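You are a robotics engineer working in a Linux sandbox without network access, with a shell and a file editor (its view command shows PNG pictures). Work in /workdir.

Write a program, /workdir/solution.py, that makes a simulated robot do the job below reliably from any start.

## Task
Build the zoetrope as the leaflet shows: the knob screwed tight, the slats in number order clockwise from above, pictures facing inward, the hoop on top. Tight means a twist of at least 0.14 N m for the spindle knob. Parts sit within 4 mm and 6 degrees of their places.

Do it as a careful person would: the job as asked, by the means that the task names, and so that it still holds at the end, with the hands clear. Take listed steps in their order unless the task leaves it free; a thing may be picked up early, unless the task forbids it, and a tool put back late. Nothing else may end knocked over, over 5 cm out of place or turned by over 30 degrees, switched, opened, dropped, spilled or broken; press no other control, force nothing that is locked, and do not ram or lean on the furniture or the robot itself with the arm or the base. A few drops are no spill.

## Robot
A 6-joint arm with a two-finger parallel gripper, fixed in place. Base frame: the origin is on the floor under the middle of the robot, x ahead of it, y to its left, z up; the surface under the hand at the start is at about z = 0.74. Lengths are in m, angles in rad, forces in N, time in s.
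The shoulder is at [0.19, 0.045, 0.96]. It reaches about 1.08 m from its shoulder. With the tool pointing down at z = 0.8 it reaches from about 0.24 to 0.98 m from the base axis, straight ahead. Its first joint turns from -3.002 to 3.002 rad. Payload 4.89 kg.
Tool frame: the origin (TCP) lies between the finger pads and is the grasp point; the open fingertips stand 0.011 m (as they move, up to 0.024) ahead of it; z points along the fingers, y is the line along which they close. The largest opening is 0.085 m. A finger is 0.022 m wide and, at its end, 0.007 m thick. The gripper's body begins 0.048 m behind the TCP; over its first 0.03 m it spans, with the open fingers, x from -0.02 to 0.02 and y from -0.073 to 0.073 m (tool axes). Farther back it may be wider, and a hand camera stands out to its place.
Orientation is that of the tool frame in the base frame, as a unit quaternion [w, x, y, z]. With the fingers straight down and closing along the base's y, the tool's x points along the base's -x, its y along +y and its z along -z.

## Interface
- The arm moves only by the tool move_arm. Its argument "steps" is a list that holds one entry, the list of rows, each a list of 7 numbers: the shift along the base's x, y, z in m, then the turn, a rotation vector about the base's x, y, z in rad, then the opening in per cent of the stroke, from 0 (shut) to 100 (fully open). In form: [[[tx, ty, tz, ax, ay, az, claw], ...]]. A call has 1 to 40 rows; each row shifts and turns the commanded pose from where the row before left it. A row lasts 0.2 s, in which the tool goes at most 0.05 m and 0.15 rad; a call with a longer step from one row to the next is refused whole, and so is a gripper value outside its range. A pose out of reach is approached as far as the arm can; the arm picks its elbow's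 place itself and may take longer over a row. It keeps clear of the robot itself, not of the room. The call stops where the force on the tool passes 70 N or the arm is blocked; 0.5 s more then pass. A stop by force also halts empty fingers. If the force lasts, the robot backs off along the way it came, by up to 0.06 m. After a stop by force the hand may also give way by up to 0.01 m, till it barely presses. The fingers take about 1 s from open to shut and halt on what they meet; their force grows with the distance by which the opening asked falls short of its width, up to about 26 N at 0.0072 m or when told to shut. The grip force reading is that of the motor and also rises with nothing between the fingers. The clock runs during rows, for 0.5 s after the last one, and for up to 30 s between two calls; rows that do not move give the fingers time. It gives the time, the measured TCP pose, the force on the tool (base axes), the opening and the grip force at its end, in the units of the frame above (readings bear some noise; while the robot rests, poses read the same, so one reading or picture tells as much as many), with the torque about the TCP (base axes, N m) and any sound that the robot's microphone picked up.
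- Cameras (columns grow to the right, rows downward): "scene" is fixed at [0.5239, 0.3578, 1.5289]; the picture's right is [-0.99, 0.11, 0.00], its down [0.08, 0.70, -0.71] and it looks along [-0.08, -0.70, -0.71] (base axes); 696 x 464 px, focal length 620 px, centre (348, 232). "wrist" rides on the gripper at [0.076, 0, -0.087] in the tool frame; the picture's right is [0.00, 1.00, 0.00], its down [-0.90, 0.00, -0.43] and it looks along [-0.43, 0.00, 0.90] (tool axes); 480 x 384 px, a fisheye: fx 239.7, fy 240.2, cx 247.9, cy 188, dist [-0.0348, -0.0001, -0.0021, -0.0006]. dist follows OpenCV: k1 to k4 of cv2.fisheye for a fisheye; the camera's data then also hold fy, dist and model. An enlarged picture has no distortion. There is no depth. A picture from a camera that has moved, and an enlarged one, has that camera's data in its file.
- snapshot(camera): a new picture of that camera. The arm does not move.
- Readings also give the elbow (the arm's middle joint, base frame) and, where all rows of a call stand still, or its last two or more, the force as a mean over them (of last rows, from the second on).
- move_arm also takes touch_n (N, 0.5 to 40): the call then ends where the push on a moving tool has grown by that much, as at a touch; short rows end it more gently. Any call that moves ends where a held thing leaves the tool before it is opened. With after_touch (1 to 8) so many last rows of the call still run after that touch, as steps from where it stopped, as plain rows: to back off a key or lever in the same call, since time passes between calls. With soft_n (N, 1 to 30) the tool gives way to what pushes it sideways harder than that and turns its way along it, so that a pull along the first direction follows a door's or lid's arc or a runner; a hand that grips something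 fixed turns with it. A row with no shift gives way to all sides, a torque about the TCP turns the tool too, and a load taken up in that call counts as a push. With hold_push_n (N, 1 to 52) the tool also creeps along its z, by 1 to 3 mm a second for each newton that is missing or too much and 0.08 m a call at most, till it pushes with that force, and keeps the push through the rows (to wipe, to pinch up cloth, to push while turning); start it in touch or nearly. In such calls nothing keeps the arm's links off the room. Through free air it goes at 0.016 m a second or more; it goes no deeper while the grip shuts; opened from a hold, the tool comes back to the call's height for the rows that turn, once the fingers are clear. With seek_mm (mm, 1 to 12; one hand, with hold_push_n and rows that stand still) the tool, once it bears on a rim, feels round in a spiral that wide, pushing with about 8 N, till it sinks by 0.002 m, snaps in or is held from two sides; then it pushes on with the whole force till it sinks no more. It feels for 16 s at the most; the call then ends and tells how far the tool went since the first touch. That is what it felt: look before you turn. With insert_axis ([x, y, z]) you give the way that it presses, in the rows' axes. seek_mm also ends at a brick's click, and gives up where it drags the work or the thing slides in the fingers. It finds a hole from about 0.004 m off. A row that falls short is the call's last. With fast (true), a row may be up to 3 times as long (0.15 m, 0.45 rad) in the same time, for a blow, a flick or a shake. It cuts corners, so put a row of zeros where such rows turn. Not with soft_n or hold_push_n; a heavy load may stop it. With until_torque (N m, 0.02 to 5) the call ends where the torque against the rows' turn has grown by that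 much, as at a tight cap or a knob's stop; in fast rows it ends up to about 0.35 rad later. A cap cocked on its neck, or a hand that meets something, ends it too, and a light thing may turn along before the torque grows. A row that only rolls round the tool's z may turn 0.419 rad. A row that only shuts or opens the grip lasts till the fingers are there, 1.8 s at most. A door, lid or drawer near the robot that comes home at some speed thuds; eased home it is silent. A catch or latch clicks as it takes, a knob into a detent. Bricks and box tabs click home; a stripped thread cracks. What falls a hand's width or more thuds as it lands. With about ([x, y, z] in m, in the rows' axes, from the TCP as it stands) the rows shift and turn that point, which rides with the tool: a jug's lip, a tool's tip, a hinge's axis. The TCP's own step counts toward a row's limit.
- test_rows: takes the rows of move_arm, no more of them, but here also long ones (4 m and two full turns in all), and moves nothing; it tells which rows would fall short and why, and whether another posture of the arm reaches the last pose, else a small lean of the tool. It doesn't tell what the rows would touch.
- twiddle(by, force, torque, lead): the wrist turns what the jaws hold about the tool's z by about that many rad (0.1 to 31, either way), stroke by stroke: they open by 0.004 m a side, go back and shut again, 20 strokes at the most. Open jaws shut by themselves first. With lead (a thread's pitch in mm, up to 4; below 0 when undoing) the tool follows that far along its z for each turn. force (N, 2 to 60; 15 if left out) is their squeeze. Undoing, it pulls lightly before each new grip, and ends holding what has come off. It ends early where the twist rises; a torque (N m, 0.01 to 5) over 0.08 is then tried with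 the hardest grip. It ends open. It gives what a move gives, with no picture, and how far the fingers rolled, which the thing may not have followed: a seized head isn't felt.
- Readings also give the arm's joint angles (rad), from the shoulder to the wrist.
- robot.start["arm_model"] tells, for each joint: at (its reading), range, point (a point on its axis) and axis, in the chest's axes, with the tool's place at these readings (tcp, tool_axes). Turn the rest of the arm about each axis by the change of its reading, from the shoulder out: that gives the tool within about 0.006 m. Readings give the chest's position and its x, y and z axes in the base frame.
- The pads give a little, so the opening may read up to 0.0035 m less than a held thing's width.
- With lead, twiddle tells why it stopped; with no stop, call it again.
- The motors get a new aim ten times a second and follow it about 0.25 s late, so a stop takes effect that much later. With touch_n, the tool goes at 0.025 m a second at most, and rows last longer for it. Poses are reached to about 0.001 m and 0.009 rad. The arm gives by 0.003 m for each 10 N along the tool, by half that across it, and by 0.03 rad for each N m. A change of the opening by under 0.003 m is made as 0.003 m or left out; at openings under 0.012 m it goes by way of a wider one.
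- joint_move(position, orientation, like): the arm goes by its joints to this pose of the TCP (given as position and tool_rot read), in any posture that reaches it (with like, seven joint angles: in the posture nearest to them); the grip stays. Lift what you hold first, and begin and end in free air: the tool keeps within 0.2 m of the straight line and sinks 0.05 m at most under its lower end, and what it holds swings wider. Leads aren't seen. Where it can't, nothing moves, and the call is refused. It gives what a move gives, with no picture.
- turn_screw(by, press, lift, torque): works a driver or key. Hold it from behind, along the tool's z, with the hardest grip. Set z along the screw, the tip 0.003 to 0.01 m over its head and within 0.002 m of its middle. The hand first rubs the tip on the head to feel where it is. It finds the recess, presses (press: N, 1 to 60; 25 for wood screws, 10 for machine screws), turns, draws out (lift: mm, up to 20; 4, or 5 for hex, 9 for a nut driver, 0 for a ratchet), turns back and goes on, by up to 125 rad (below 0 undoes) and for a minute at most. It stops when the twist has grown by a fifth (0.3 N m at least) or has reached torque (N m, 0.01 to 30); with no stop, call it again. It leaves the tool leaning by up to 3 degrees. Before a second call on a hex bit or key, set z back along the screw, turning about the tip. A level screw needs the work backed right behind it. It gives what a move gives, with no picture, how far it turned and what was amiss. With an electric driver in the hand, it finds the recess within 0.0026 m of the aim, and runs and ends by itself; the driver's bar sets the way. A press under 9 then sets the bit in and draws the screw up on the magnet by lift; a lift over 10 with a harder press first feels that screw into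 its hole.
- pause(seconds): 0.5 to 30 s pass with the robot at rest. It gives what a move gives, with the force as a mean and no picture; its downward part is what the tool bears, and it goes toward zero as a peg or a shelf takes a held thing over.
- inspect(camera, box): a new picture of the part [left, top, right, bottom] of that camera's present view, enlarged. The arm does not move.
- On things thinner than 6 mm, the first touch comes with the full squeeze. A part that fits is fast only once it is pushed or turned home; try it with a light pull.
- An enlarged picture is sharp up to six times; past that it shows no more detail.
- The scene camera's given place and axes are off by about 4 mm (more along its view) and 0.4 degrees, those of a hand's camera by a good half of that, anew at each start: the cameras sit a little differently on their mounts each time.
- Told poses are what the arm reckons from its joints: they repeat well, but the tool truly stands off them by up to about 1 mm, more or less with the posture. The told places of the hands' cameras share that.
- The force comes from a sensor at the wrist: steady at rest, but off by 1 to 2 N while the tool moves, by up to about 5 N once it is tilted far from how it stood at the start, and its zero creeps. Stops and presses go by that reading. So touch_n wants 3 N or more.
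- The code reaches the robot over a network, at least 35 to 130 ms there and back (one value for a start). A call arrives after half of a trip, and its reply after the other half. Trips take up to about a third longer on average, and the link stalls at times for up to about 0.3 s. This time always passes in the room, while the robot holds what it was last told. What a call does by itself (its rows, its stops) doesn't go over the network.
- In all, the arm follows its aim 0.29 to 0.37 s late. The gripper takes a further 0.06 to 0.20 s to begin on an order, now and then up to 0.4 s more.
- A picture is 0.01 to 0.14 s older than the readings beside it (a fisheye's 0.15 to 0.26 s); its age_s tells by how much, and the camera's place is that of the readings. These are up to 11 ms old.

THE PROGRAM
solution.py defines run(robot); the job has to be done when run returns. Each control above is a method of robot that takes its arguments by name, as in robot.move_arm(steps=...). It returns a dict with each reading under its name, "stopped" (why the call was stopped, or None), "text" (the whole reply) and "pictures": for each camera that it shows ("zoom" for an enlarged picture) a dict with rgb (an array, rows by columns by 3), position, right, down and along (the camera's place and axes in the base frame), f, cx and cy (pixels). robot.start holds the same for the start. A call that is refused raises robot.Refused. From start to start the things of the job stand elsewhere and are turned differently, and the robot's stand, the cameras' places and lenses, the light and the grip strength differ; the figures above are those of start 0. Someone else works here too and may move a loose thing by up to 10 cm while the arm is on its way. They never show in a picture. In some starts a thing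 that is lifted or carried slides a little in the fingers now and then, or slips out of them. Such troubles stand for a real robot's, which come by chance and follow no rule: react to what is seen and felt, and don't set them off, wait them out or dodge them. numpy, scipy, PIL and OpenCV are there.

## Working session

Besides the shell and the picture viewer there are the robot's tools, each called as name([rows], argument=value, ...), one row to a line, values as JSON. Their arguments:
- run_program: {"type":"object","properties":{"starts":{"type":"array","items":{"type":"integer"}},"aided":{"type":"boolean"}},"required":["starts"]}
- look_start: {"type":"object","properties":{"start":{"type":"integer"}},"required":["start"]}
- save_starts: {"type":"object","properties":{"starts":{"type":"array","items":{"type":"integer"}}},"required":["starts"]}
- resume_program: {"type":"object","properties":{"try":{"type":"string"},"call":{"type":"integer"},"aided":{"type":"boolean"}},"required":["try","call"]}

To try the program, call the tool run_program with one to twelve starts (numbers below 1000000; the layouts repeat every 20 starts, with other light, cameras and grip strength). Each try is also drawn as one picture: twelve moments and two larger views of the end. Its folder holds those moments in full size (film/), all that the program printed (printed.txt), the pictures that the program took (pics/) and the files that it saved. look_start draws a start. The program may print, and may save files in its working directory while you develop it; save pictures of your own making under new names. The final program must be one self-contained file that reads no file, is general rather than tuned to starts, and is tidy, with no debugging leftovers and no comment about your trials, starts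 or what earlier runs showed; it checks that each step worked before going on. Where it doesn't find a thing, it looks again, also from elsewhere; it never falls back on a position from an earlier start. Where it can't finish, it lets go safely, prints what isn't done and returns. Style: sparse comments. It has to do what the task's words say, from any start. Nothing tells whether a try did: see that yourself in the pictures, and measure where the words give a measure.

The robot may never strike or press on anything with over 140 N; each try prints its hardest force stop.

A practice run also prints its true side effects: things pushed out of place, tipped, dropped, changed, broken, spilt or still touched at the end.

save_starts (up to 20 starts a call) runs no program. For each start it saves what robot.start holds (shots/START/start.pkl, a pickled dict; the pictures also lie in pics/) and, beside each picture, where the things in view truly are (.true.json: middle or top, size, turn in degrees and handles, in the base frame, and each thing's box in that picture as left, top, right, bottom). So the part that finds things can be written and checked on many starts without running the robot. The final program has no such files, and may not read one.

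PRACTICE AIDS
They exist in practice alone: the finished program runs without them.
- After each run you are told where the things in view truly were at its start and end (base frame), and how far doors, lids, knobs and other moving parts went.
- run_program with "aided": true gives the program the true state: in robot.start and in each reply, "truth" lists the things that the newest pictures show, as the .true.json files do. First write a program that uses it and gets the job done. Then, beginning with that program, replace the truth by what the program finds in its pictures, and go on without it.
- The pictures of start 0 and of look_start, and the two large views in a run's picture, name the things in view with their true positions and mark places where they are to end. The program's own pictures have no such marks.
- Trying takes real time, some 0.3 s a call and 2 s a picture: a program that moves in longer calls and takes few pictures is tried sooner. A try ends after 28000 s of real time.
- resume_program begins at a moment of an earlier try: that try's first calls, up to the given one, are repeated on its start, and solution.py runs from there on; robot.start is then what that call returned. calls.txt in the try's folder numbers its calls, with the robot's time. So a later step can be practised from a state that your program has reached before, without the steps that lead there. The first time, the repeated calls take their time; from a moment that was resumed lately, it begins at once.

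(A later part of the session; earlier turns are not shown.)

View /workdir/tmp/m0.png

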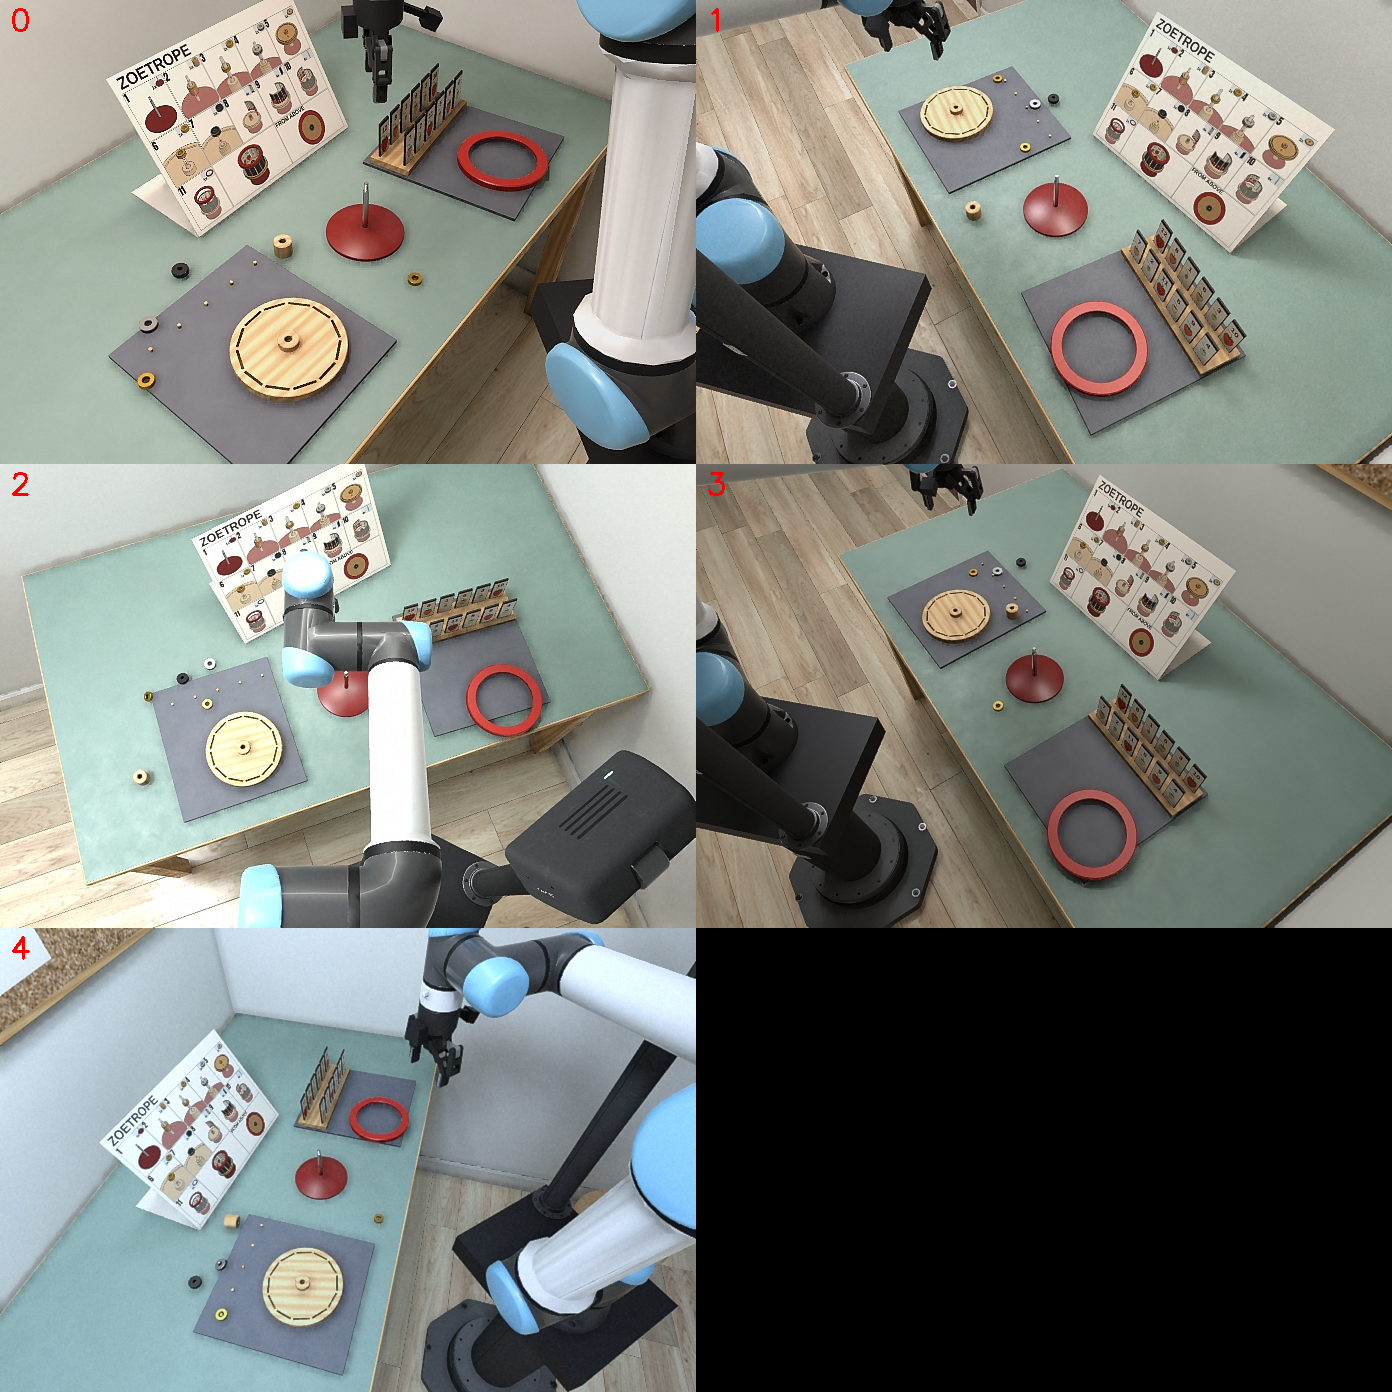

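View /workdir/tmp/m1.png

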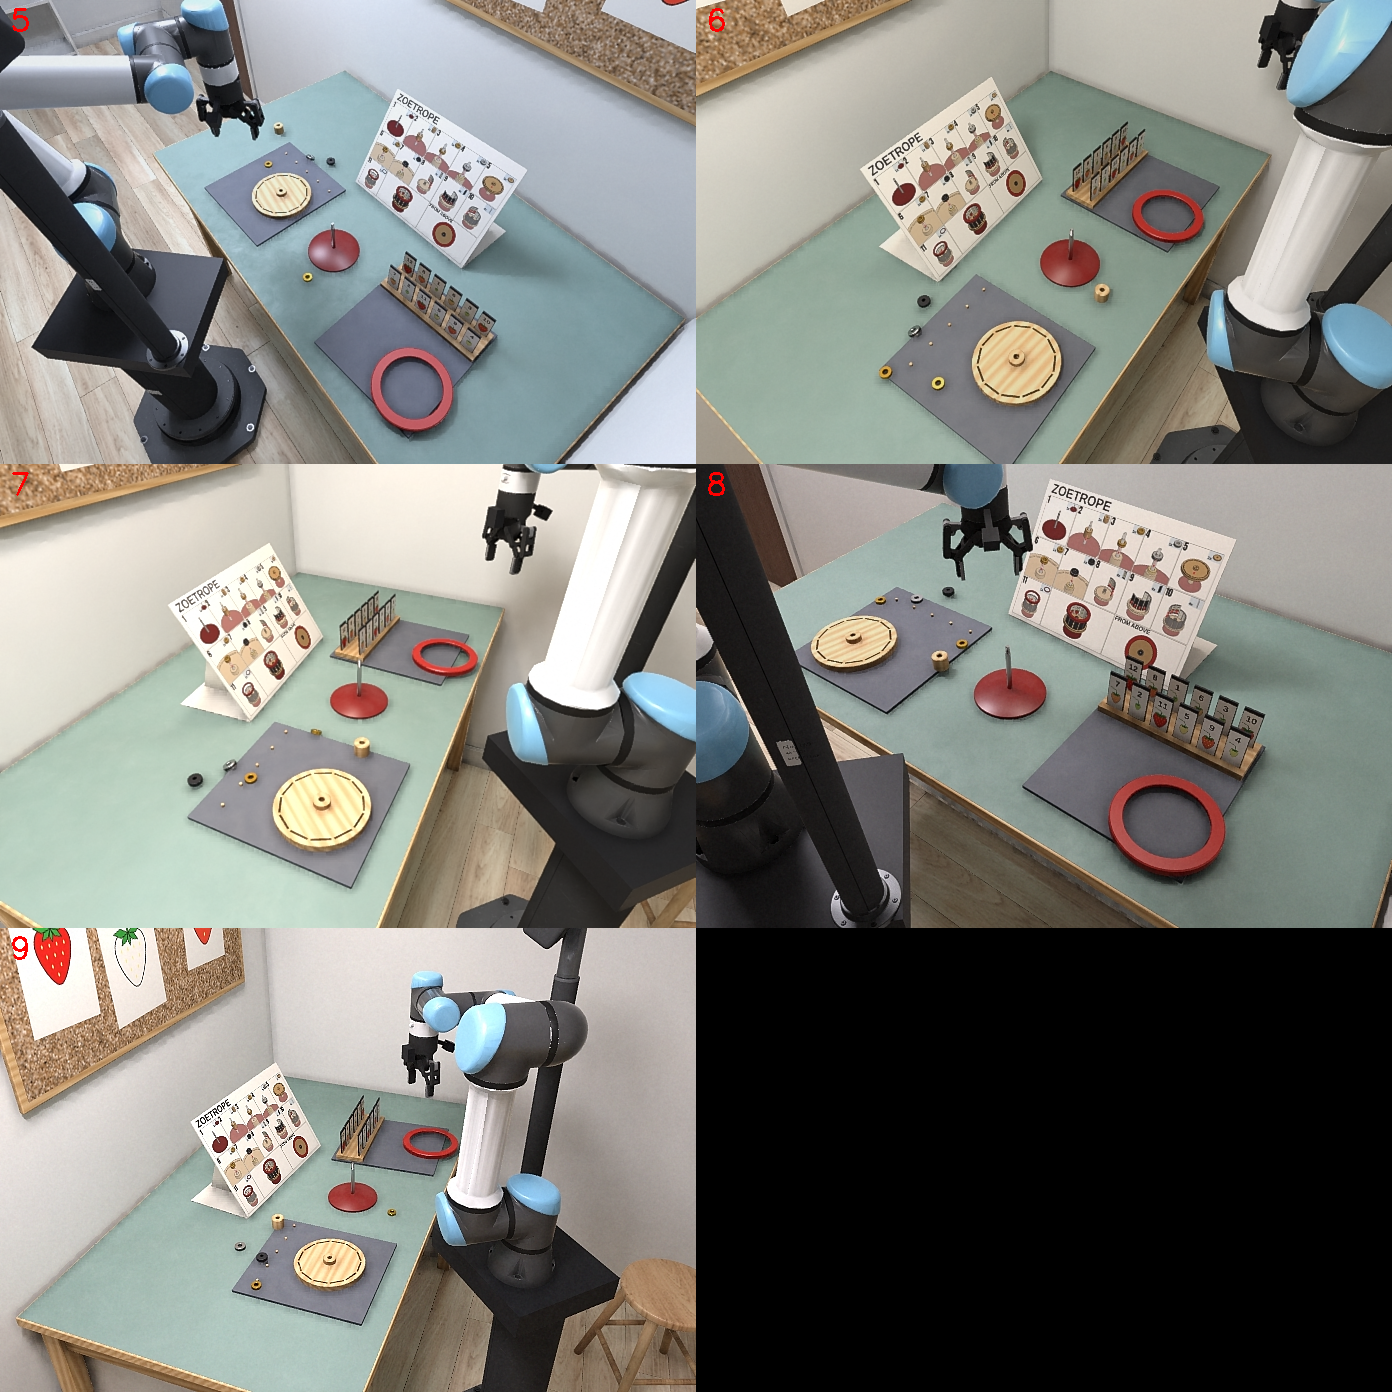

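View /workdir/tmp/m2.png

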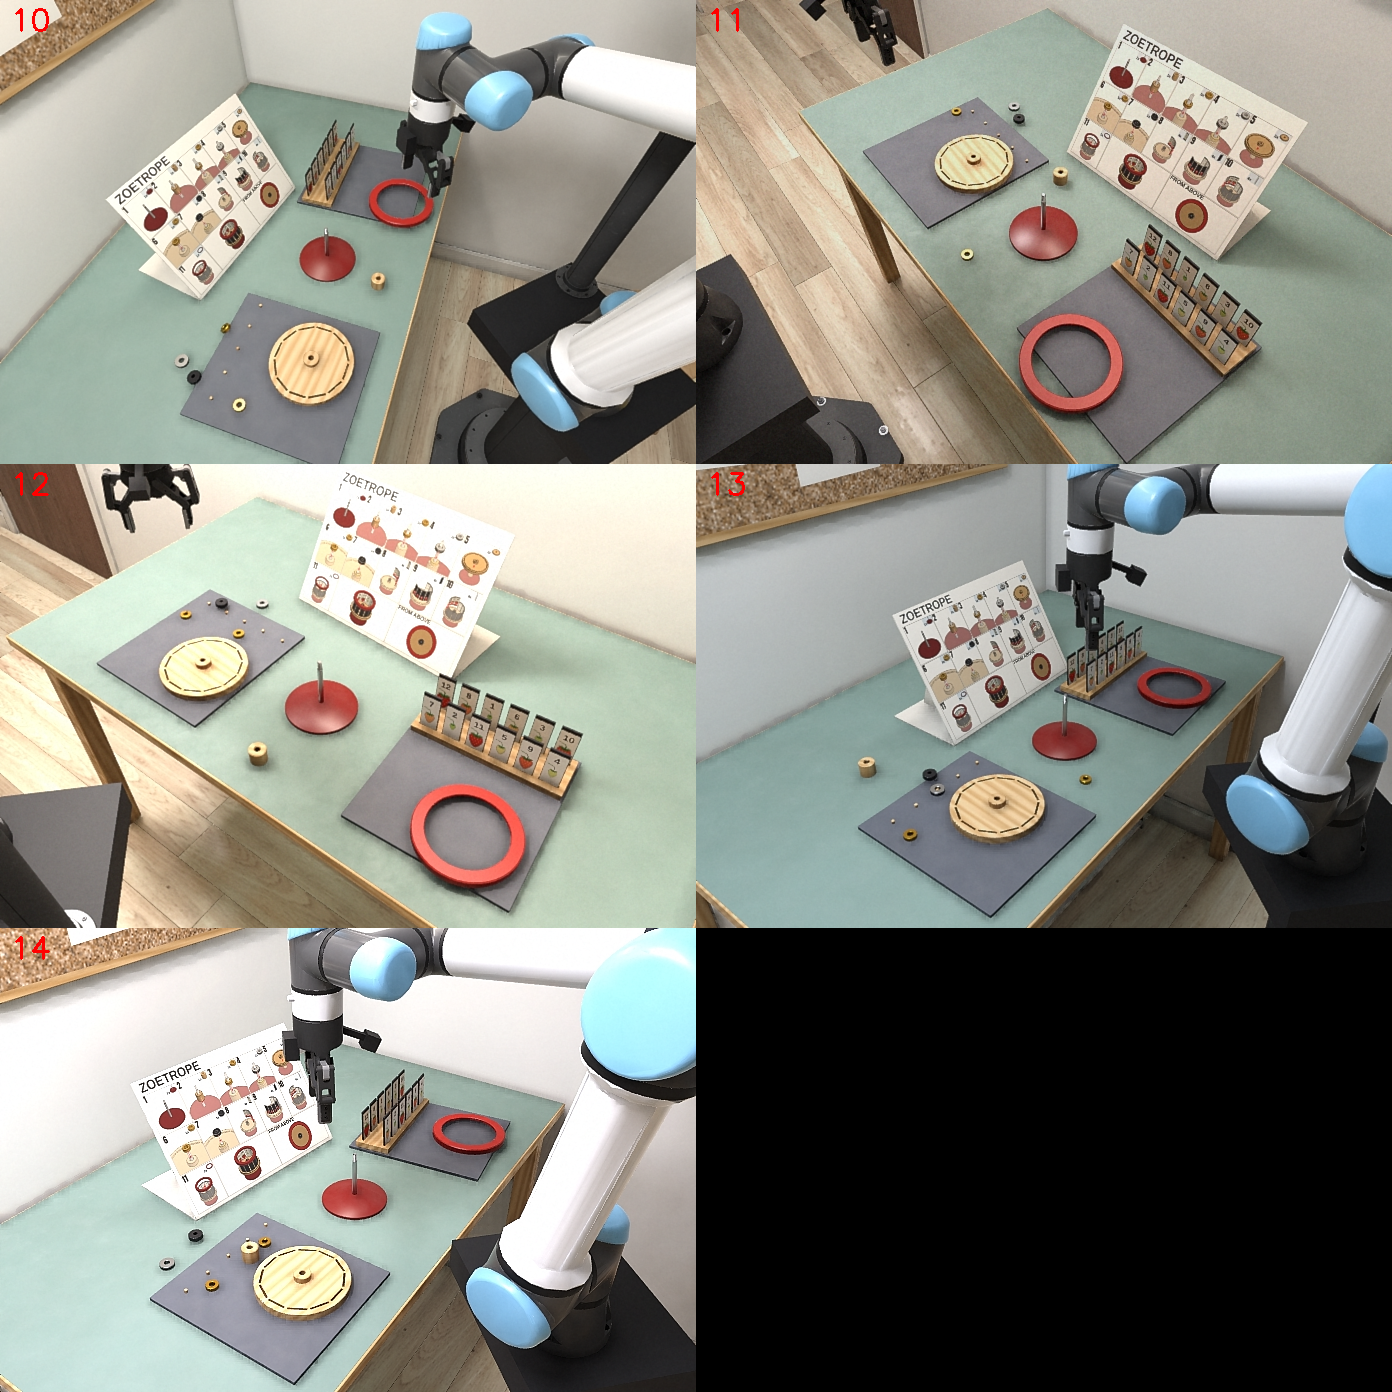

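View /workdir/tmp/m3.png

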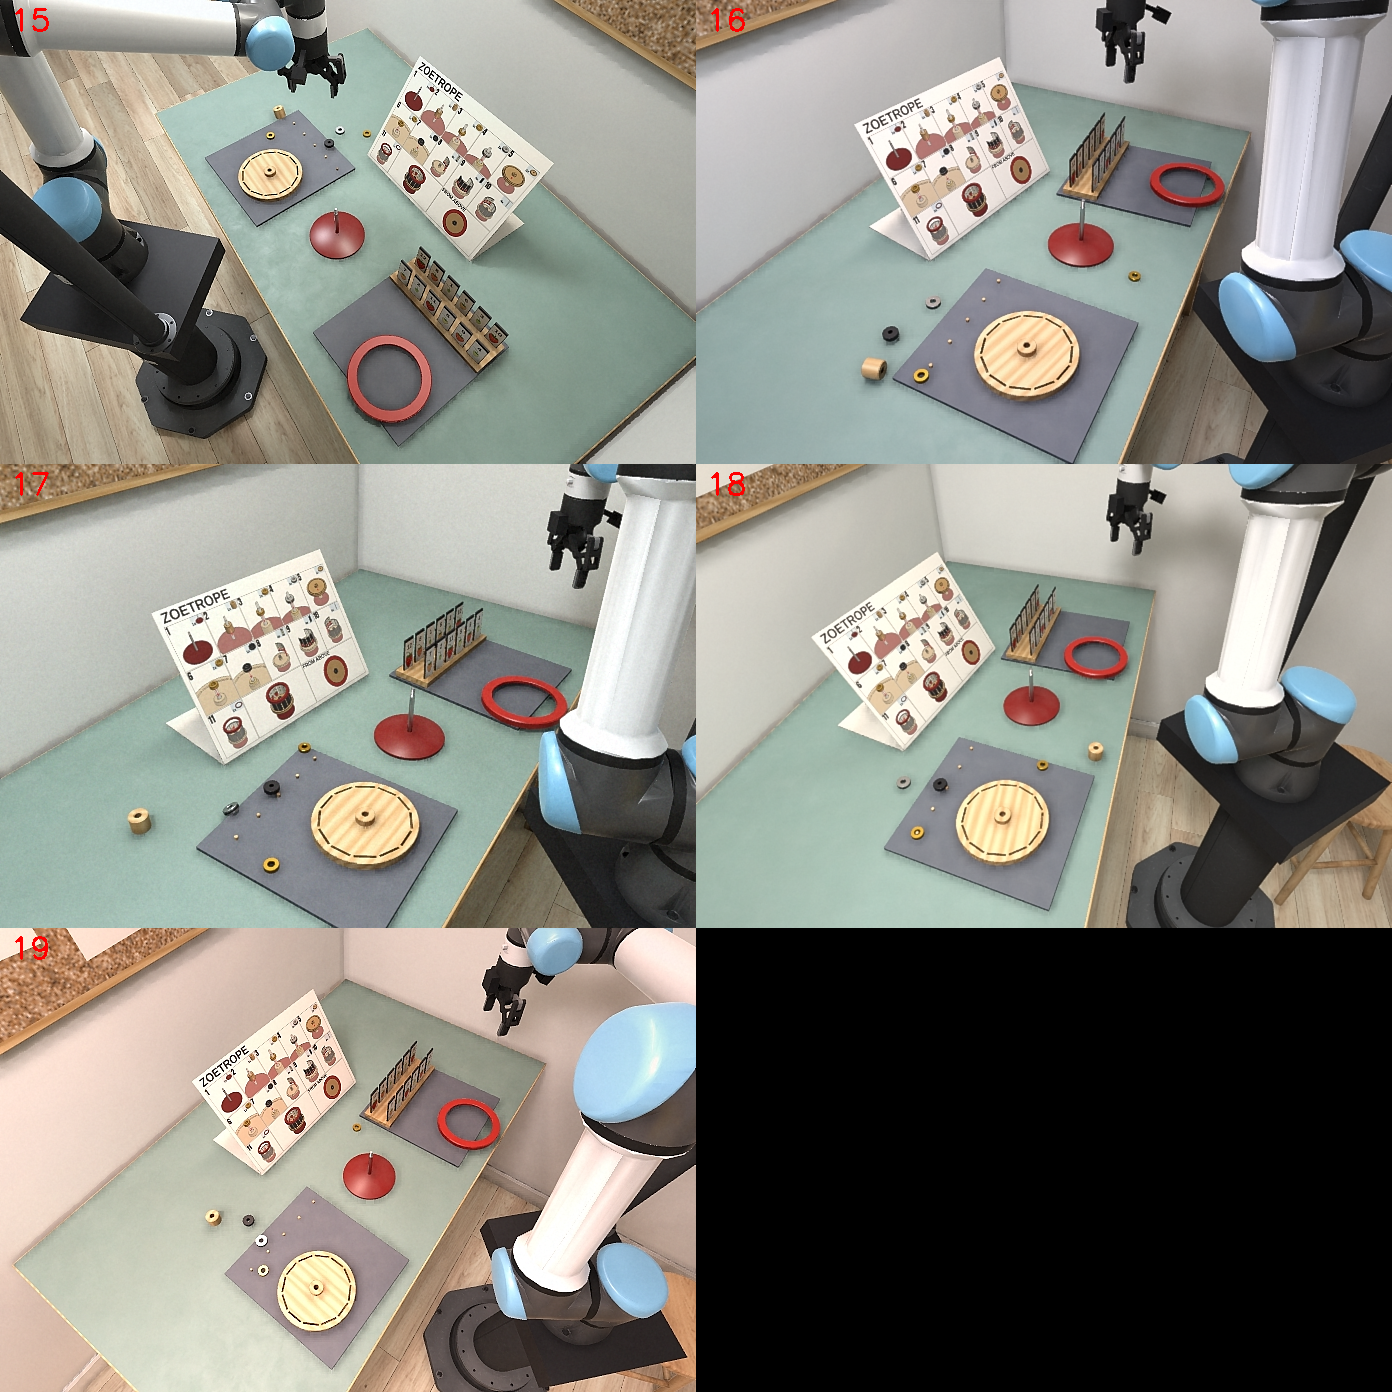

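```bash
cd /workdir; python3 -c "
import json
for s in range(20):
    th={}
    for n in ['scene','wrist']:
        d=json.load(open(f'shots/{s}/pics/000_{n}.true.json'))
        for t in d['things']:
            th[(t['name'],tuple(t.get('centre',t.get('top',[]))))]=t
    print('--',s, 'slats',sum(1 for k in th if 'slat' in k[0]), set((t['yaw'],t['tilt']) for k,t in th.items() if 'slat' in k[0]))
    for k,t in sorted(th.items()):
        if 'slat' in k[0]: continue
        print('  ',{a:b for a,b in t.items() if a!='box'})
"
```

```text
-- 0 slats 11 {(-128.0, 2)}
   {'name': 'ball bearing', 'centre': [0.761, -0.24, 0.752], 'size': [0.028, 0.028, 0.009], 'yaw': 136.0, 'tilt': 0, 'foot_top_z': [0.748, 0.757]}
   {'name': 'brass collar', 'centre': [0.336, -0.291, 0.744], 'size': [0.024, 0.024, 0.008], 'yaw': -70.0, 'tilt': 0, 'foot_top_z': [0.74, 0.748]}
   {'name': 'brass collar', 'centre': [0.753, -0.141, 0.752], 'size': [0.024, 0.024, 0.008], 'yaw': -176.0, 'tilt': 0, 'foot_top_z': [0.748, 0.756]}
   {'name': 'drum floor', 'centre': [0.548, -0.173, 0.762], 'size': [0.174, 0.174, 0.029], 'yaw': -135.0, 'tilt': 0, 'foot_top_z': [0.748, 0.777]}
   {'name': 'wooden column', 'centre': [0.549, -0.38, 0.755], 'size': [0.032, 0.032, 0.03], 'yaw': -127.0, 'tilt': 0, 'foot_top_z': [0.74, 0.77]}
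-- 1 slats 11 {(-141.0, 2)}
   {'name': 'ball bearing', 'centre': [0.689, -0.29, 0.752], 'size': [0.028, 0.028, 0.009], 'yaw': -150.0, 'tilt': 0, 'foot_top_z': [0.748, 0.757]}
   {'name': 'brass collar', 'centre': [0.548, -0.303, 0.752], 'size': [0.024, 0.024, 0.008], 'yaw': -29.0, 'tilt': 0, 'foot_top_z': [0.748, 0.756]}
   {'name': 'brass collar', 'centre': [0.754, -0.174, 0.752], 'size': [0.024, 0.024, 0.008], 'yaw': 43.0, 'tilt': 0, 'foot_top_z': [0.748, 0.756]}
   {'name': 'drum floor', 'centre': [0.61, -0.115, 0.762], 'size': [0.174, 0.174, 0.029], 'yaw': 42.0, 'tilt': 0, 'foot_top_z': [0.748, 0.777]}
   {'name': 'wooden column', 'centre': [0.348, -0.243, 0.755], 'size': [0.032, 0.032, 0.03], 'yaw': 8.0, 'tilt': 0, 'foot_top_z': [0.74, 0.77]}
-- 2 slats 11 {(-137.0, 2)}
   {'name': 'ball bearing', 'centre': [0.691, -0.358, 0.744], 'size': [0.028, 0.028, 0.009], 'yaw': 62.0, 'tilt': 0, 'foot_top_z': [0.74, 0.749]}
   {'name': 'brass collar', 'centre': [0.643, -0.266, 0.752], 'size': [0.024, 0.024, 0.008], 'yaw': 128.0, 'tilt': 0, 'foot_top_z': [0.748, 0.756]}
   {'name': 'brass collar', 'centre': [0.78, -0.222, 0.75], 'size': [0.024, 0.024, 0.008], 'yaw': -7.0, 'tilt': 35, 'foot_top_z': [0.737, 0.763]}
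   {'name': 'drum floor', 'centre': [0.513, -0.209, 0.762], 'size': [0.174, 0.174, 0.029], 'yaw': -135.0, 'tilt': 0, 'foot_top_z': [0.748, 0.777]}
   {'name': 'wooden column', 'centre': [0.69, -0.049, 0.755], 'size': [0.032, 0.032, 0.03], 'yaw': -160.0, 'tilt': 0, 'foot_top_z': [0.74, 0.77]}
-- 3 slats 11 {(-135.0, 2)}
   {'name': 'ball bearing', 'centre': [0.695, -0.341, 0.752], 'size': [0.028, 0.028, 0.009], 'yaw': 174.0, 'tilt': 0, 'foot_top_z': [0.748, 0.757]}
   {'name': 'brass collar', 'centre': [0.273, -0.45, 0.744], 'size': [0.024, 0.024, 0.008], 'yaw': -80.0, 'tilt': 0, 'foot_top_z': [0.74, 0.748]}
   {'name': 'brass collar', 'centre': [0.678, -0.276, 0.752], 'size': [0.024, 0.024, 0.008], 'yaw': 135.0, 'tilt': 0, 'foot_top_z': [0.748, 0.756]}
   {'name': 'drum floor', 'centre': [0.512, -0.278, 0.762], 'size': [0.174, 0.174, 0.029], 'yaw': -133.0, 'tilt': 0, 'foot_top_z': [0.748, 0.777]}
   {'name': 'wooden column', 'centre': [0.549, -0.418, 0.763], 'size': [0.032, 0.032, 0.03], 'yaw': -37.0, 'tilt': 0, 'foot_top_z': [0.748, 0.778]}
-- 4 slats 11 {(-135.0, 2)}
   {'name': 'ball bearing', 'centre': [0.645, -0.445, 0.75], 'size': [0.028, 0.028, 0.009], 'yaw': 64.0, 'tilt': 26, 'foot_top_z': [0.738, 0.762]}
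   {'name': 'brass collar', 'centre': [0.269, -0.368, 0.744], 'size': [0.024, 0.024, 0.008], 'yaw': -111.0, 'tilt': 0, 'foot_top_z': [0.74, 0.748]}
   {'name': 'brass collar', 'centre': [0.682, -0.336, 0.752], 'size': [0.024, 0.024, 0.008], 'yaw': -135.0, 'tilt': 0, 'foot_top_z': [0.748, 0.756]}
   {'name': 'drum floor', 'centre': [0.507, -0.305, 0.762], 'size': [0.174, 0.174, 0.029], 'yaw': -29.0, 'tilt': 0, 'foot_top_z': [0.748, 0.777]}
   {'name': 'wooden column', 'centre': [0.585, -0.536, 0.755], 'size': [0.032, 0.032, 0.03], 'yaw': 52.0, 'tilt': 90, 'foot_top_z': [0.733, 0.778]}
-- 5 slats 11 {(-128.0, 2)}
   {'name': 'ball bearing', 'centre': [0.608, -0.353, 0.751], 'size': [0.028, 0.028, 0.009], 'yaw': -155.0, 'tilt': 33, 'foot_top_z': [0.737, 0.765]}
   {'name': 'brass collar', 'centre': [0.167, -0.426, 0.744], 'size': [0.024, 0.024, 0.008], 'yaw': 84.0, 'tilt': 0, 'foot_top_z': [0.74, 0.748]}
   {'name': 'brass collar', 'centre': [0.558, -0.227, 0.752], 'size': [0.024, 0.024, 0.008], 'yaw': 39.0, 'tilt': 0, 'foot_top_z': [0.748, 0.756]}
   {'name': 'drum floor', 'centre': [0.431, -0.3, 0.762], 'size': [0.174, 0.174, 0.029], 'yaw': 41.0, 'tilt': 0, 'foot_top_z': [0.748, 0.777]}
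   {'name': 'wooden column', 'centre': [0.731, -0.221, 0.755], 'size': [0.032, 0.032, 0.03], 'yaw': -8.0, 'tilt': 0, 'foot_top_z': [0.74, 0.77]}
-- 6 slats 11 {(-136.0, 2)}
   {'name': 'ball bearing', 'centre': [0.755, -0.272, 0.751], 'size': [0.028, 0.028, 0.009], 'yaw': -130.0, 'tilt': 33, 'foot_top_z': [0.739, 0.763]}
   {'name': 'brass collar', 'centre': [0.705, -0.149, 0.752], 'size': [0.024, 0.024, 0.008], 'yaw': 153.0, 'tilt': 0, 'foot_top_z': [0.748, 0.756]}
   {'name': 'brass collar', 'centre': [0.807, -0.186, 0.752], 'size': [0.024, 0.024, 0.008], 'yaw': -81.0, 'tilt': 0, 'foot_top_z': [0.748, 0.756]}
   {'name': 'drum floor', 'centre': [0.552, -0.171, 0.762], 'size': [0.174, 0.174, 0.029], 'yaw': 45.0, 'tilt': 0, 'foot_top_z': [0.748, 0.777]}
   {'name': 'wooden column', 'centre': [0.352, -0.306, 0.755], 'size': [0.032, 0.032, 0.03], 'yaw': 91.0, 'tilt': 0, 'foot_top_z': [0.74, 0.77]}
-- 7 slats 11 {(-137.0, 2)}
   {'name': 'ball bearing', 'centre': [0.656, -0.363, 0.75], 'size': [0.028, 0.028, 0.009], 'yaw': 54.0, 'tilt': 28, 'foot_top_z': [0.739, 0.762]}
   {'name': 'brass collar', 'centre': [0.464, -0.4, 0.75], 'size': [0.024, 0.024, 0.008], 'yaw': 142.0, 'tilt': 35, 'foot_top_z': [0.739, 0.761]}
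   {'name': 'brass collar', 'centre': [0.623, -0.312, 0.752], 'size': [0.024, 0.024, 0.008], 'yaw': -99.0, 'tilt': 0, 'foot_top_z': [0.748, 0.756]}
   {'name': 'drum floor', 'centre': [0.516, -0.195, 0.762], 'size': [0.174, 0.174, 0.029], 'yaw': 101.0, 'tilt': 0, 'foot_top_z': [0.748, 0.777]}
   {'name': 'wooden column', 'centre': [0.395, -0.306, 0.763], 'size': [0.032, 0.032, 0.03], 'yaw': 62.0, 'tilt': 0, 'foot_top_z': [0.748, 0.778]}
-- 8 slats 11 {(-137.0, 2)}
   {'name': 'ball bearing', 'centre': [0.678, -0.239, 0.752], 'size': [0.028, 0.028, 0.009], 'yaw': 23.0, 'tilt': 0, 'foot_top_z': [0.748, 0.757]}
   {'name': 'brass collar', 'centre': [0.49, -0.33, 0.752], 'size': [0.024, 0.024, 0.008], 'yaw': -19.0, 'tilt': 0, 'foot_top_z': [0.748, 0.756]}
   {'name': 'brass collar', 'centre': [0.687, -0.156, 0.752], 'size': [0.024, 0.024, 0.008], 'yaw': -34.0, 'tilt': 0, 'foot_top_z': [0.748, 0.756]}
   {'name': 'drum floor', 'centre': [0.53, -0.109, 0.762], 'size': [0.174, 0.174, 0.029], 'yaw': -57.0, 'tilt': 0, 'foot_top_z': [0.748, 0.777]}
   {'name': 'wooden column', 'centre': [0.43, -0.283, 0.763], 'size': [0.032, 0.032, 0.03], 'yaw': 19.0, 'tilt': 0, 'foot_top_z': [0.748, 0.778]}
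-- 9 slats 11 {(-132.0, 2)}
   {'name': 'ball bearing', 'centre': [0.614, -0.408, 0.744], 'size': [0.028, 0.028, 0.009], 'yaw': -8.0, 'tilt': 0, 'foot_top_z': [0.74, 0.749]}
   {'name': 'brass collar', 'centre': [0.196, -0.37, 0.744], 'size': [0.024, 0.024, 0.008], 'yaw': 76.0, 'tilt': 0, 'foot_top_z': [0.74, 0.748]}
   {'name': 'brass collar', 'centre': [0.624, -0.247, 0.752], 'size': [0.024, 0.024, 0.008], 'yaw': -70.0, 'tilt': 0, 'foot_top_z': [0.748, 0.756]}
   {'name': 'drum floor', 'centre': [0.439, -0.24, 0.762], 'size': [0.174, 0.174, 0.029], 'yaw': 49.0, 'tilt': 0, 'foot_top_z': [0.748, 0.777]}
   {'name': 'wooden column', 'centre': [0.499, -0.441, 0.763], 'size': [0.032, 0.032, 0.03], 'yaw': 103.0, 'tilt': 0, 'foot_top_z': [0.748, 0.778]}
-- 10 slats 11 {(-134.0, 2)}
   {'name': 'ball bearing', 'centre': [0.753, -0.407, 0.744], 'size': [0.028, 0.028, 0.009], 'yaw': -31.0, 'tilt': 0, 'foot_top_z': [0.74, 0.749]}
   {'name': 'brass collar', 'centre': [0.65, -0.437, 0.75], 'size': [0.024, 0.024, 0.008], 'yaw': 20.0, 'tilt': 39, 'foot_top_z': [0.737, 0.764]}
   {'name': 'brass collar', 'centre': [0.672, -0.262, 0.752], 'size': [0.024, 0.024, 0.008], 'yaw': 2.0, 'tilt': 0, 'foot_top_z': [0.748, 0.756]}
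   {'name': 'drum floor', 'centre': [0.513, -0.279, 0.762], 'size': [0.174, 0.174, 0.029], 'yaw': -135.0, 'tilt': 0, 'foot_top_z': [0.748, 0.777]}
   {'name': 'wooden column', 'centre': [0.293, -0.393, 0.755], 'size': [0.032, 0.032, 0.03], 'yaw': 87.0, 'tilt': 0, 'foot_top_z': [0.74, 0.77]}
-- 11 slats 11 {(-91.0, 2)}
   {'name': 'ball bearing', 'centre': [0.866, 0.204, 0.744], 'size': [0.028, 0.028, 0.009], 'yaw': 158.0, 'tilt': 0, 'foot_top_z': [0.74, 0.749]}
   {'name': 'brass collar', 'centre': [0.522, -0.106, 0.744], 'size': [0.024, 0.024, 0.008], 'yaw': -78.0, 'tilt': 0, 'foot_top_z': [0.74, 0.748]}
   {'name': 'brass collar', 'centre': [0.738, 0.268, 0.752], 'size': [0.024, 0.024, 0.008], 'yaw': -75.0, 'tilt': 0, 'foot_top_z': [0.748, 0.756]}
   {'name': 'drum floor', 'centre': [0.671, 0.089, 0.762], 'size': [0.174, 0.174, 0.029], 'yaw': 90.0, 'tilt': 0, 'foot_top_z': [0.748, 0.777]}
   {'name': 'wooden column', 'centre': [0.796, -0.061, 0.755], 'size': [0.032, 0.032, 0.03], 'yaw': 165.0, 'tilt': 0, 'foot_top_z': [0.74, 0.77]}
-- 12 slats 11 {(-132.0, 2)}
   {'name': 'ball bearing', 'centre': [0.672, -0.455, 0.744], 'size': [0.028, 0.028, 0.009], 'yaw': -69.0, 'tilt': 0, 'foot_top_z': [0.74, 0.749]}
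   {'name': 'brass collar', 'centre': [0.563, -0.4, 0.752], 'size': [0.024, 0.024, 0.008], 'yaw': -105.0, 'tilt': 0, 'foot_top_z': [0.748, 0.756]}
   {'name': 'brass collar', 'centre': [0.646, -0.286, 0.752], 'size': [0.024, 0.024, 0.008], 'yaw': -161.0, 'tilt': 0, 'foot_top_z': [0.748, 0.756]}
   {'name': 'drum floor', 'centre': [0.462, -0.331, 0.762], 'size': [0.174, 0.174, 0.029], 'yaw': -136.0, 'tilt': 0, 'foot_top_z': [0.748, 0.777]}
   {'name': 'wooden column', 'centre': [0.224, -0.428, 0.755], 'size': [0.032, 0.032, 0.03], 'yaw': 115.0, 'tilt': 0, 'foot_top_z': [0.74, 0.77]}
-- 13 slats 11 {(-134.0, 2)}
   {'name': 'ball bearing', 'centre': [0.672, -0.269, 0.752], 'size': [0.028, 0.028, 0.009], 'yaw': -136.0, 'tilt': 0, 'foot_top_z': [0.748, 0.757]}
   {'name': 'brass collar', 'centre': [0.383, -0.272, 0.744], 'size': [0.024, 0.024, 0.008], 'yaw': 173.0, 'tilt': 0, 'foot_top_z': [0.74, 0.748]}
   {'name': 'brass collar', 'centre': [0.718, -0.152, 0.752], 'size': [0.024, 0.024, 0.008], 'yaw': 114.0, 'tilt': 0, 'foot_top_z': [0.748, 0.756]}
   {'name': 'drum floor', 'centre': [0.562, -0.201, 0.762], 'size': [0.174, 0.174, 0.029], 'yaw': 133.0, 'tilt': 0, 'foot_top_z': [0.748, 0.777]}
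   {'name': 'wooden column', 'centre': [0.811, -0.355, 0.755], 'size': [0.032, 0.032, 0.03], 'yaw': -165.0, 'tilt': 0, 'foot_top_z': [0.74, 0.77]}
-- 14 slats 11 {(-128.0, 2)}
   {'name': 'ball bearing', 'centre': [0.683, -0.315, 0.744], 'size': [0.028, 0.028, 0.009], 'yaw': -42.0, 'tilt': 0, 'foot_top_z': [0.74, 0.749]}
   {'name': 'brass collar', 'centre': [0.499, -0.332, 0.752], 'size': [0.024, 0.024, 0.008], 'yaw': 68.0, 'tilt': 0, 'foot_top_z': [0.748, 0.756]}
   {'name': 'brass collar', 'centre': [0.601, -0.233, 0.752], 'size': [0.024, 0.024, 0.008], 'yaw': -7.0, 'tilt': 0, 'foot_top_z': [0.748, 0.756]}
   {'name': 'drum floor', 'centre': [0.442, -0.209, 0.762], 'size': [0.174, 0.174, 0.029], 'yaw': -135.0, 'tilt': 0, 'foot_top_z': [0.748, 0.777]}
   {'name': 'wooden column', 'centre': [0.528, -0.295, 0.763], 'size': [0.032, 0.032, 0.03], 'yaw': 137.0, 'tilt': 0, 'foot_top_z': [0.748, 0.778]}
-- 15 slats 11 {(-130.0, 2)}
   {'name': 'ball bearing', 'centre': [0.616, -0.408, 0.744], 'size': [0.028, 0.028, 0.009], 'yaw': 62.0, 'tilt': 0, 'foot_top_z': [0.74, 0.749]}
   {'name': 'brass collar', 'centre': [0.546, -0.216, 0.752], 'size': [0.024, 0.024, 0.008], 'yaw': -163.0, 'tilt': 0, 'foot_top_z': [0.748, 0.756]}
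   {'name': 'brass collar', 'centre': [0.62, -0.489, 0.744], 'size': [0.024, 0.024, 0.008], 'yaw': -131.0, 'tilt': 0, 'foot_top_z': [0.74, 0.748]}
   {'name': 'drum floor', 'centre': [0.404, -0.262, 0.762], 'size': [0.174, 0.174, 0.029], 'yaw': -131.0, 'tilt': 0, 'foot_top_z': [0.748, 0.777]}
   {'name': 'wooden column', 'centre': [0.639, -0.216, 0.759], 'size': [0.032, 0.032, 0.03], 'yaw': -115.0, 'tilt': 20, 'foot_top_z': [0.738, 0.78]}
-- 16 slats 11 {(-131.0, 2)}
   {'name': 'ball bearing', 'centre': [0.62, -0.376, 0.744], 'size': [0.028, 0.028, 0.009], 'yaw': 24.0, 'tilt': 0, 'foot_top_z': [0.74, 0.749]}
   {'name': 'brass collar', 'centre': [0.232, -0.321, 0.744], 'size': [0.024, 0.024, 0.008], 'yaw': 102.0, 'tilt': 0, 'foot_top_z': [0.74, 0.748]}
   {'name': 'brass collar', 'centre': [0.665, -0.214, 0.752], 'size': [0.024, 0.024, 0.008], 'yaw': -141.0, 'tilt': 0, 'foot_top_z': [0.748, 0.756]}
   {'name': 'drum floor', 'centre': [0.491, -0.201, 0.762], 'size': [0.174, 0.174, 0.029], 'yaw': -145.0, 'tilt': 0, 'foot_top_z': [0.748, 0.777]}
   {'name': 'wooden column', 'centre': [0.735, -0.25, 0.755], 'size': [0.032, 0.032, 0.03], 'yaw': -120.0, 'tilt': 90, 'foot_top_z': [0.736, 0.775]}
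-- 17 slats 11 {(-140.0, 2)}
   {'name': 'ball bearing', 'centre': [0.647, -0.309, 0.751], 'size': [0.028, 0.028, 0.009], 'yaw': -180.0, 'tilt': 32, 'foot_top_z': [0.737, 0.765]}
   {'name': 'brass collar', 'centre': [0.506, -0.44, 0.752], 'size': [0.024, 0.024, 0.008], 'yaw': -132.0, 'tilt': 0, 'foot_top_z': [0.748, 0.756]}
   {'name': 'brass collar', 'centre': [0.59, -0.179, 0.752], 'size': [0.024, 0.024, 0.008], 'yaw': -42.0, 'tilt': 0, 'foot_top_z': [0.748, 0.756]}
   {'name': 'drum floor', 'centre': [0.434, -0.232, 0.762], 'size': [0.174, 0.174, 0.029], 'yaw': -133.0, 'tilt': 0, 'foot_top_z': [0.748, 0.777]}
   {'name': 'wooden column', 'centre': [0.793, -0.305, 0.755], 'size': [0.032, 0.032, 0.03], 'yaw': 29.0, 'tilt': 0, 'foot_top_z': [0.74, 0.77]}
-- 18 slats 11 {(-135.0, 2)}
   {'name': 'ball bearing', 'centre': [0.709, -0.364, 0.744], 'size': [0.028, 0.028, 0.009], 'yaw': 21.0, 'tilt': 0, 'foot_top_z': [0.74, 0.749]}
   {'name': 'brass collar', 'centre': [0.437, -0.261, 0.752], 'size': [0.024, 0.024, 0.008], 'yaw': 75.0, 'tilt': 0, 'foot_top_z': [0.748, 0.756]}
   {'name': 'brass collar', 'centre': [0.717, -0.233, 0.752], 'size': [0.024, 0.024, 0.008], 'yaw': -139.0, 'tilt': 0, 'foot_top_z': [0.748, 0.756]}
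   {'name': 'drum floor', 'centre': [0.567, -0.18, 0.762], 'size': [0.174, 0.174, 0.029], 'yaw': -123.0, 'tilt': 0, 'foot_top_z': [0.748, 0.777]}
   {'name': 'wooden column', 'centre': [0.318, -0.237, 0.755], 'size': [0.032, 0.032, 0.03], 'yaw': 42.0, 'tilt': 0, 'foot_top_z': [0.74, 0.77]}
-- 19 slats 11 {(-134.0, 2)}
   {'name': 'ball bearing', 'centre': [0.695, -0.274, 0.752], 'size': [0.028, 0.028, 0.009], 'yaw': 115.0, 'tilt': 0, 'foot_top_z': [0.748, 0.757]}
   {'name': 'brass collar', 'centre': [0.406, -0.573, 0.744], 'size': [0.024, 0.024, 0.008], 'yaw': -146.0, 'tilt': 0, 'foot_top_z': [0.74, 0.748]}
   {'name': 'brass collar', 'centre': [0.695, -0.201, 0.752], 'size': [0.024, 0.024, 0.008], 'yaw': 115.0, 'tilt': 0, 'foot_top_z': [0.748, 0.756]}
   {'name': 'drum floor', 'centre': [0.579, -0.137, 0.762], 'size': [0.174, 0.174, 0.029], 'yaw': -47.0, 'tilt': 0, 'foot_top_z': [0.748, 0.777]}
   {'name': 'wooden column', 'centre': [0.808, -0.353, 0.755], 'size': [0.032, 0.032, 0.03], 'yaw': -89.0, 'tilt': 0, 'foot_top_z': [0.74, 0.77]}
```

```bash
cd /workdir; cat > solution.py <<'E'
def run(robot):
    for box in ([300,10,550,220],[315,25,435,105],[410,40,545,130],[315,80,435,160],[400,100,530,215],[395,180,575,310],[100,110,300,230],[270,170,360,260],[400,300,540,420],[170,115,280,215]):
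        r=robot.inspect(camera="scene",box=box)
        print(r['text'], {k:(v if k!='rgb' else v.shape) for k,v in r['pictures']['zoom'].items()})
    print(robot.start.get('truth'))
    print([m for m in dir(robot) if not m.startswith('_')])
E
```

```text
(no output)
```

run_program(starts=[8], aided=true)

```text
start 8: the program ran to its end; ended at 1 s after 10 calls; force stops 0; side effects: none; picture: runs/003_start8/film.png
truly, at the start (base frame, m): wooden column middle [0.43, -0.283, 0.763], turned 19.0 degrees; brass collar middle [0.687, -0.156, 0.752], turned -34.0 degrees; ball bearing middle [0.678, -0.239, 0.752], turned 23.0 degrees; drum floor middle [0.53, -0.109, 0.762], turned -57.0 degrees; brass collar middle [0.49, -0.33, 0.752], turned -19.0 degrees; picture slat middle [0.216, -0.696, 0.793], turned -137.0 degrees; picture slat middle [0.211, -0.625, 0.793], turned -137.0 degrees; picture slat middle [0.151, -0.757, 0.793], turned -137.0 degrees; picture slat middle [0.08, -0.748, 0.793], turned -137.0 degrees; picture slat middle [0.146, -0.687, 0.793], turned -137.0 degrees; picture slat middle [0.183, -0.727, 0.793], turned -137.0 degrees; picture slat middle [0.244, -0.594, 0.793], turned -137.0 degrees; picture slat middle [0.249, -0.665, 0.793], turned -137.0 degrees; picture slat middle [0.113, -0.717, 0.793], turned -137.0 degrees; picture slat middle [0.118, -0.788, 0.793], turned -137.0 degrees; picture slat middle [0.178, -0.656, 0.793], turned -137.0 degrees
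truly, at the end (base frame, m): wooden column middle [0.43, -0.283, 0.763], turned 19.0 degrees; brass collar middle [0.687, -0.156, 0.752], turned -34.0 degrees; ball bearing middle [0.678, -0.239, 0.752], turned 23.0 degrees; drum floor middle [0.53, -0.109, 0.762], turned -57.0 degrees; brass collar middle [0.49, -0.33, 0.752], turned -19.0 degrees; picture slat middle [0.216, -0.696, 0.793], turned -137.0 degrees; picture slat middle [0.211, -0.625, 0.793], turned -137.0 degrees; picture slat middle [0.151, -0.757, 0.793], turned -137.0 degrees; picture slat middle [0.08, -0.748, 0.793], turned -137.0 degrees; picture slat middle [0.146, -0.687, 0.793], turned -137.0 degrees; picture slat middle [0.183, -0.727, 0.793], turned -137.0 degrees; picture slat middle [0.244, -0.594, 0.793], turned -137.0 degrees; picture slat middle [0.249, -0.665, 0.793], turned -137.0 degrees; picture slat middle [0.113, -0.717, 0.793], turned -137.0 degrees; picture slat middle [0.118, -0.788, 0.793], turned -137.0 degrees; picture slat middle [0.178, -0.656, 0.793], turned -137.0 degrees
-0.6783,  0.113 , -0.7261]), 'along': array([ 0.7162, -0.1193, -0.6876]), 'f': 2683.1, 'cx': 918.7, 'cy': 542.9, 'age_s': 0.119, 'rgb': (464, 696, 3)}
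[{'name': 'wooden column', 'centre': [0.43, -0.283, 0.763], 'size': [0.032, 0.032, 0.03], 'yaw': 19.0, 'tilt': 0, 'foot_top_z': [0.748, 0.778]}, {'name': 'brass collar', 'centre': [0.687, -0.156, 0.752], 'size': [0.024, 0.024, 0.008], 'yaw': -34.0, 'tilt': 0, 'foot_top_z': [0.748, 0.756]}, {'name': 'ball bearing', 'centre': [0.678, -0.239, 0.752], 'size': [0.028, 0.028, 0.009], 'yaw': 23.0, 'tilt': 0, 'foot_top_z': [0.748, 0.757]}, {'name': 'drum floor', 'centre': [0.53, -0.109, 0.762], 'size': [0.174, 0.174, 0.029], 'yaw': -57.0, 'tilt': 0, 'foot_top_z': [0.748, 0.777]}, {'name': 'brass collar', 'centre': [0.49, -0.33, 0.752], 'size': [0.024, 0.024, 0.008], 'yaw': -19.0, 'tilt': 0, 'foot_top_z': [0.748, 0.756]}, {'name': 'picture slat', 'centre': [0.216, -0.696, 0.793], 'size': [0.034, 0.004, 0.09], 'yaw': -137.0, 'tilt': 2, 'foot_top_z': [0.748, 0.838]}, {'name': 'picture slat', 'centre': [0.211, -0.625, 0.793], 'size': [0.034, 0.004, 0.09], 'yaw': -137.0, 'tilt': 2, 'foot_top_z': [0.748, 0.838]}, {'name': 'picture slat', 'centre': [0.151, -0.757, 0.793], 'size': [0.034, 0.004, 0.09], 'yaw': -137.0, 'tilt': 2, 'foot_top_z': [0.748, 0.838]}, {'name': 'picture slat', 'centre': [0.08, -0.748, 0.793], 'size': [0.034, 0.004, 0.09], 'yaw': -137.0, 'tilt': 2, 'foot_top_z': [0.748, 0.838]}, {'name': 'picture slat', 'centre': [0.146, -0.687, 0.793], 'size': [0.034, 0.004, 0.09], 'yaw': -137.0, 'tilt': 2, 'foot_top_z': [0.748, 0.838]}, {'name': 'picture slat', 'centre': [0.183, -0.727, 0.793], 'size': [0.034, 0.004, 0.09], 'yaw': -137.0, 'tilt': 2, 'foot_top_z': [0.748, 0.838]}, {'name': 'picture slat', 'centre': [0.244, -0.594, 0.793], 'size': [0.034, 0.004, 0.09], 'yaw': -137.0, 'tilt': 2, 'foot_top_z': [0.748, 0.838]}, {'name': 'picture slat', 'centre': [0.249, -0.665, 0.793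], 'size': [0.034, 0.004, 0.09], 'yaw': -137.0, 'tilt': 2, 'foot_top_z': [0.748, 0.838]}, {'name': 'picture slat', 'centre': [0.113, -0.717, 0.793], 'size': [0.034, 0.004, 0.09], 'yaw': -137.0, 'tilt': 2, 'foot_top_z': [0.748, 0.838]}, {'name': 'picture slat', 'centre': [0.118, -0.788, 0.793], 'size': [0.034, 0.004, 0.09], 'yaw': -137.0, 'tilt': 2, 'foot_top_z': [0.748, 0.838]}, {'name': 'picture slat', 'centre': [0.178, -0.656, 0.793], 'size': [0.034, 0.004, 0.09], 'yaw': -137.0, 'tilt': 2, 'foot_top_z': [0.748, 0.838]}]
['Refused', 'start']
```

```bash
cd /workdir; ls -R runs/003_start8 | head -60; cat runs/003_start8/calls.txt; head -c 1500 runs/003_start8/printed.txt; python3 -c "
import cv2,numpy as np,glob
f=sorted(glob.glob('runs/003_start8/pics/*zoom*.png'))
ims=[cv2.imread(x) for x in f]
print([i.shape for i in ims])
def pad(i):
    o=np.zeros((600,700,3),np.uint8); o[:i.shape[0],:i.shape[1]]=i[:600,:700]; return o
ims=[pad(i) for i in ims]
cv2.imwrite('tmp/a.png',np.vstack([np.hstack(ims[1:3]),np.hstack(ims[3:5])]))
cv2.imwrite('tmp/b.png',np.vstack([np.hstack(ims[5:7]),np.hstack(ims[7:9])]))
"
```

```text
runs/003_start8:
calls.txt
film
film.png
pics
printed.txt
solution.py

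runs/003_start8/film:
00_0s.png
01_0s.png
02_0s.png
03_0s.png
04_0s.png
05_0s.png
06_1s.png
07_1s.png
08_1s.png
09_1s.png
10_1s.png
11_1s.png

runs/003_start8/pics:
000_scene.json
000_scene.png
000_wrist.json
000_wrist.png
001_zoom.json
001_zoom.png
002_zoom.json
002_zoom.png
003_zoom.json
003_zoom.png
004_zoom.json
004_zoom.png
005_zoom.json
005_zoom.png
006_zoom.json
006_zoom.png
007_zoom.json
007_zoom.png
008_zoom.json
008_zoom.png
009_zoom.json
009_zoom.png
010_zoom.json
010_zoom.png
1 0.1 s inspect
2 0.1 s inspect
3 0.2 s inspect
4 0.3 s inspect
5 0.4 s inspect
6 0.5 s inspect
7 0.6 s inspect
8 0.6 s inspect
9 0.7 s inspect
10 0.8 s inspect
2.21 times; it has an f, cx and cy of its own {'position': array([-0.4815, -0.3372,  1.4993]), 'right': array([-0.1644, -0.9864,  0.    ]), 'down': array([-0.6783,  0.113 , -0.7261]), 'along': array([ 0.7162, -0.1193, -0.6876]), 'f': 1277.7, 'cx': 177.9, 'cy': 490.5, 'age_s': 0.094, 'rgb': (464, 696, 3)}
5.80 times; it has an f, cx and cy of its own {'position': array([-0.4815, -0.3372,  1.4993]), 'right': array([-0.1644, -0.9864,  0.    ]), 'down': array([-0.6783,  0.113 , -0.7261]), 'along': array([ 0.7162, -0.1193, -0.6876]), 'f': 3353.9, 'cx': 191.4, 'cy': 1200.6, 'age_s': 0.117, 'rgb': (464, 696, 3)}
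5.16 times; it has an f, cx and cy of its own {'position': array([-0.4815, -0.3372,  1.4993]), 'right': array([-0.1644, -0.9864,  0.    ]), 'down': array([-0.6783,  0.113 , -0.7261]), 'along': array([ 0.7162, -0.1193, -0.6876]), 'f': 2981.3, 'cx': -319.6, 'cy': 989.9, 'age_s': 0.12, 'rgb': (464, 696, 3)}
5.80 times; it has an f, cx and cy of its own {'position': array([-0.4815, -0.3372,  1.4993]), 'right': array([-0.1644, -0.9864,  0.    ]), 'down': array([-0.6783,  0.113 , -0.7261]), 'along': array([ 0.7162, -0.1193, -0.6876]), 'f': 3353.9, 'cx': 191.4, 'cy': 881.6, 'age_s': 0.1, 'rgb': (464, 696, 3)}
4.03 times; it has an f, cx and cy of its own {'position': array([-0.4815, -0.3372,  1.4993]), 'right': array([-0.1644, -0.9864,  0.    ]), 'down': array([-0.6783,  0.113 , -0.7261]), 'along': array([ 0.7162, -0.1193, -0.6876]), 'f': 2333.2, 'cx': -124.1, 'cy': 532.6, 'age_s':[(464, 696, 3), (464, 696, 3), (464, 696, 3), (464, 696, 3), (464, 696, 3), (464, 696, 3), (464, 696, 3), (464, 696, 3), (464, 696, 3), (464, 696, 3)]
```

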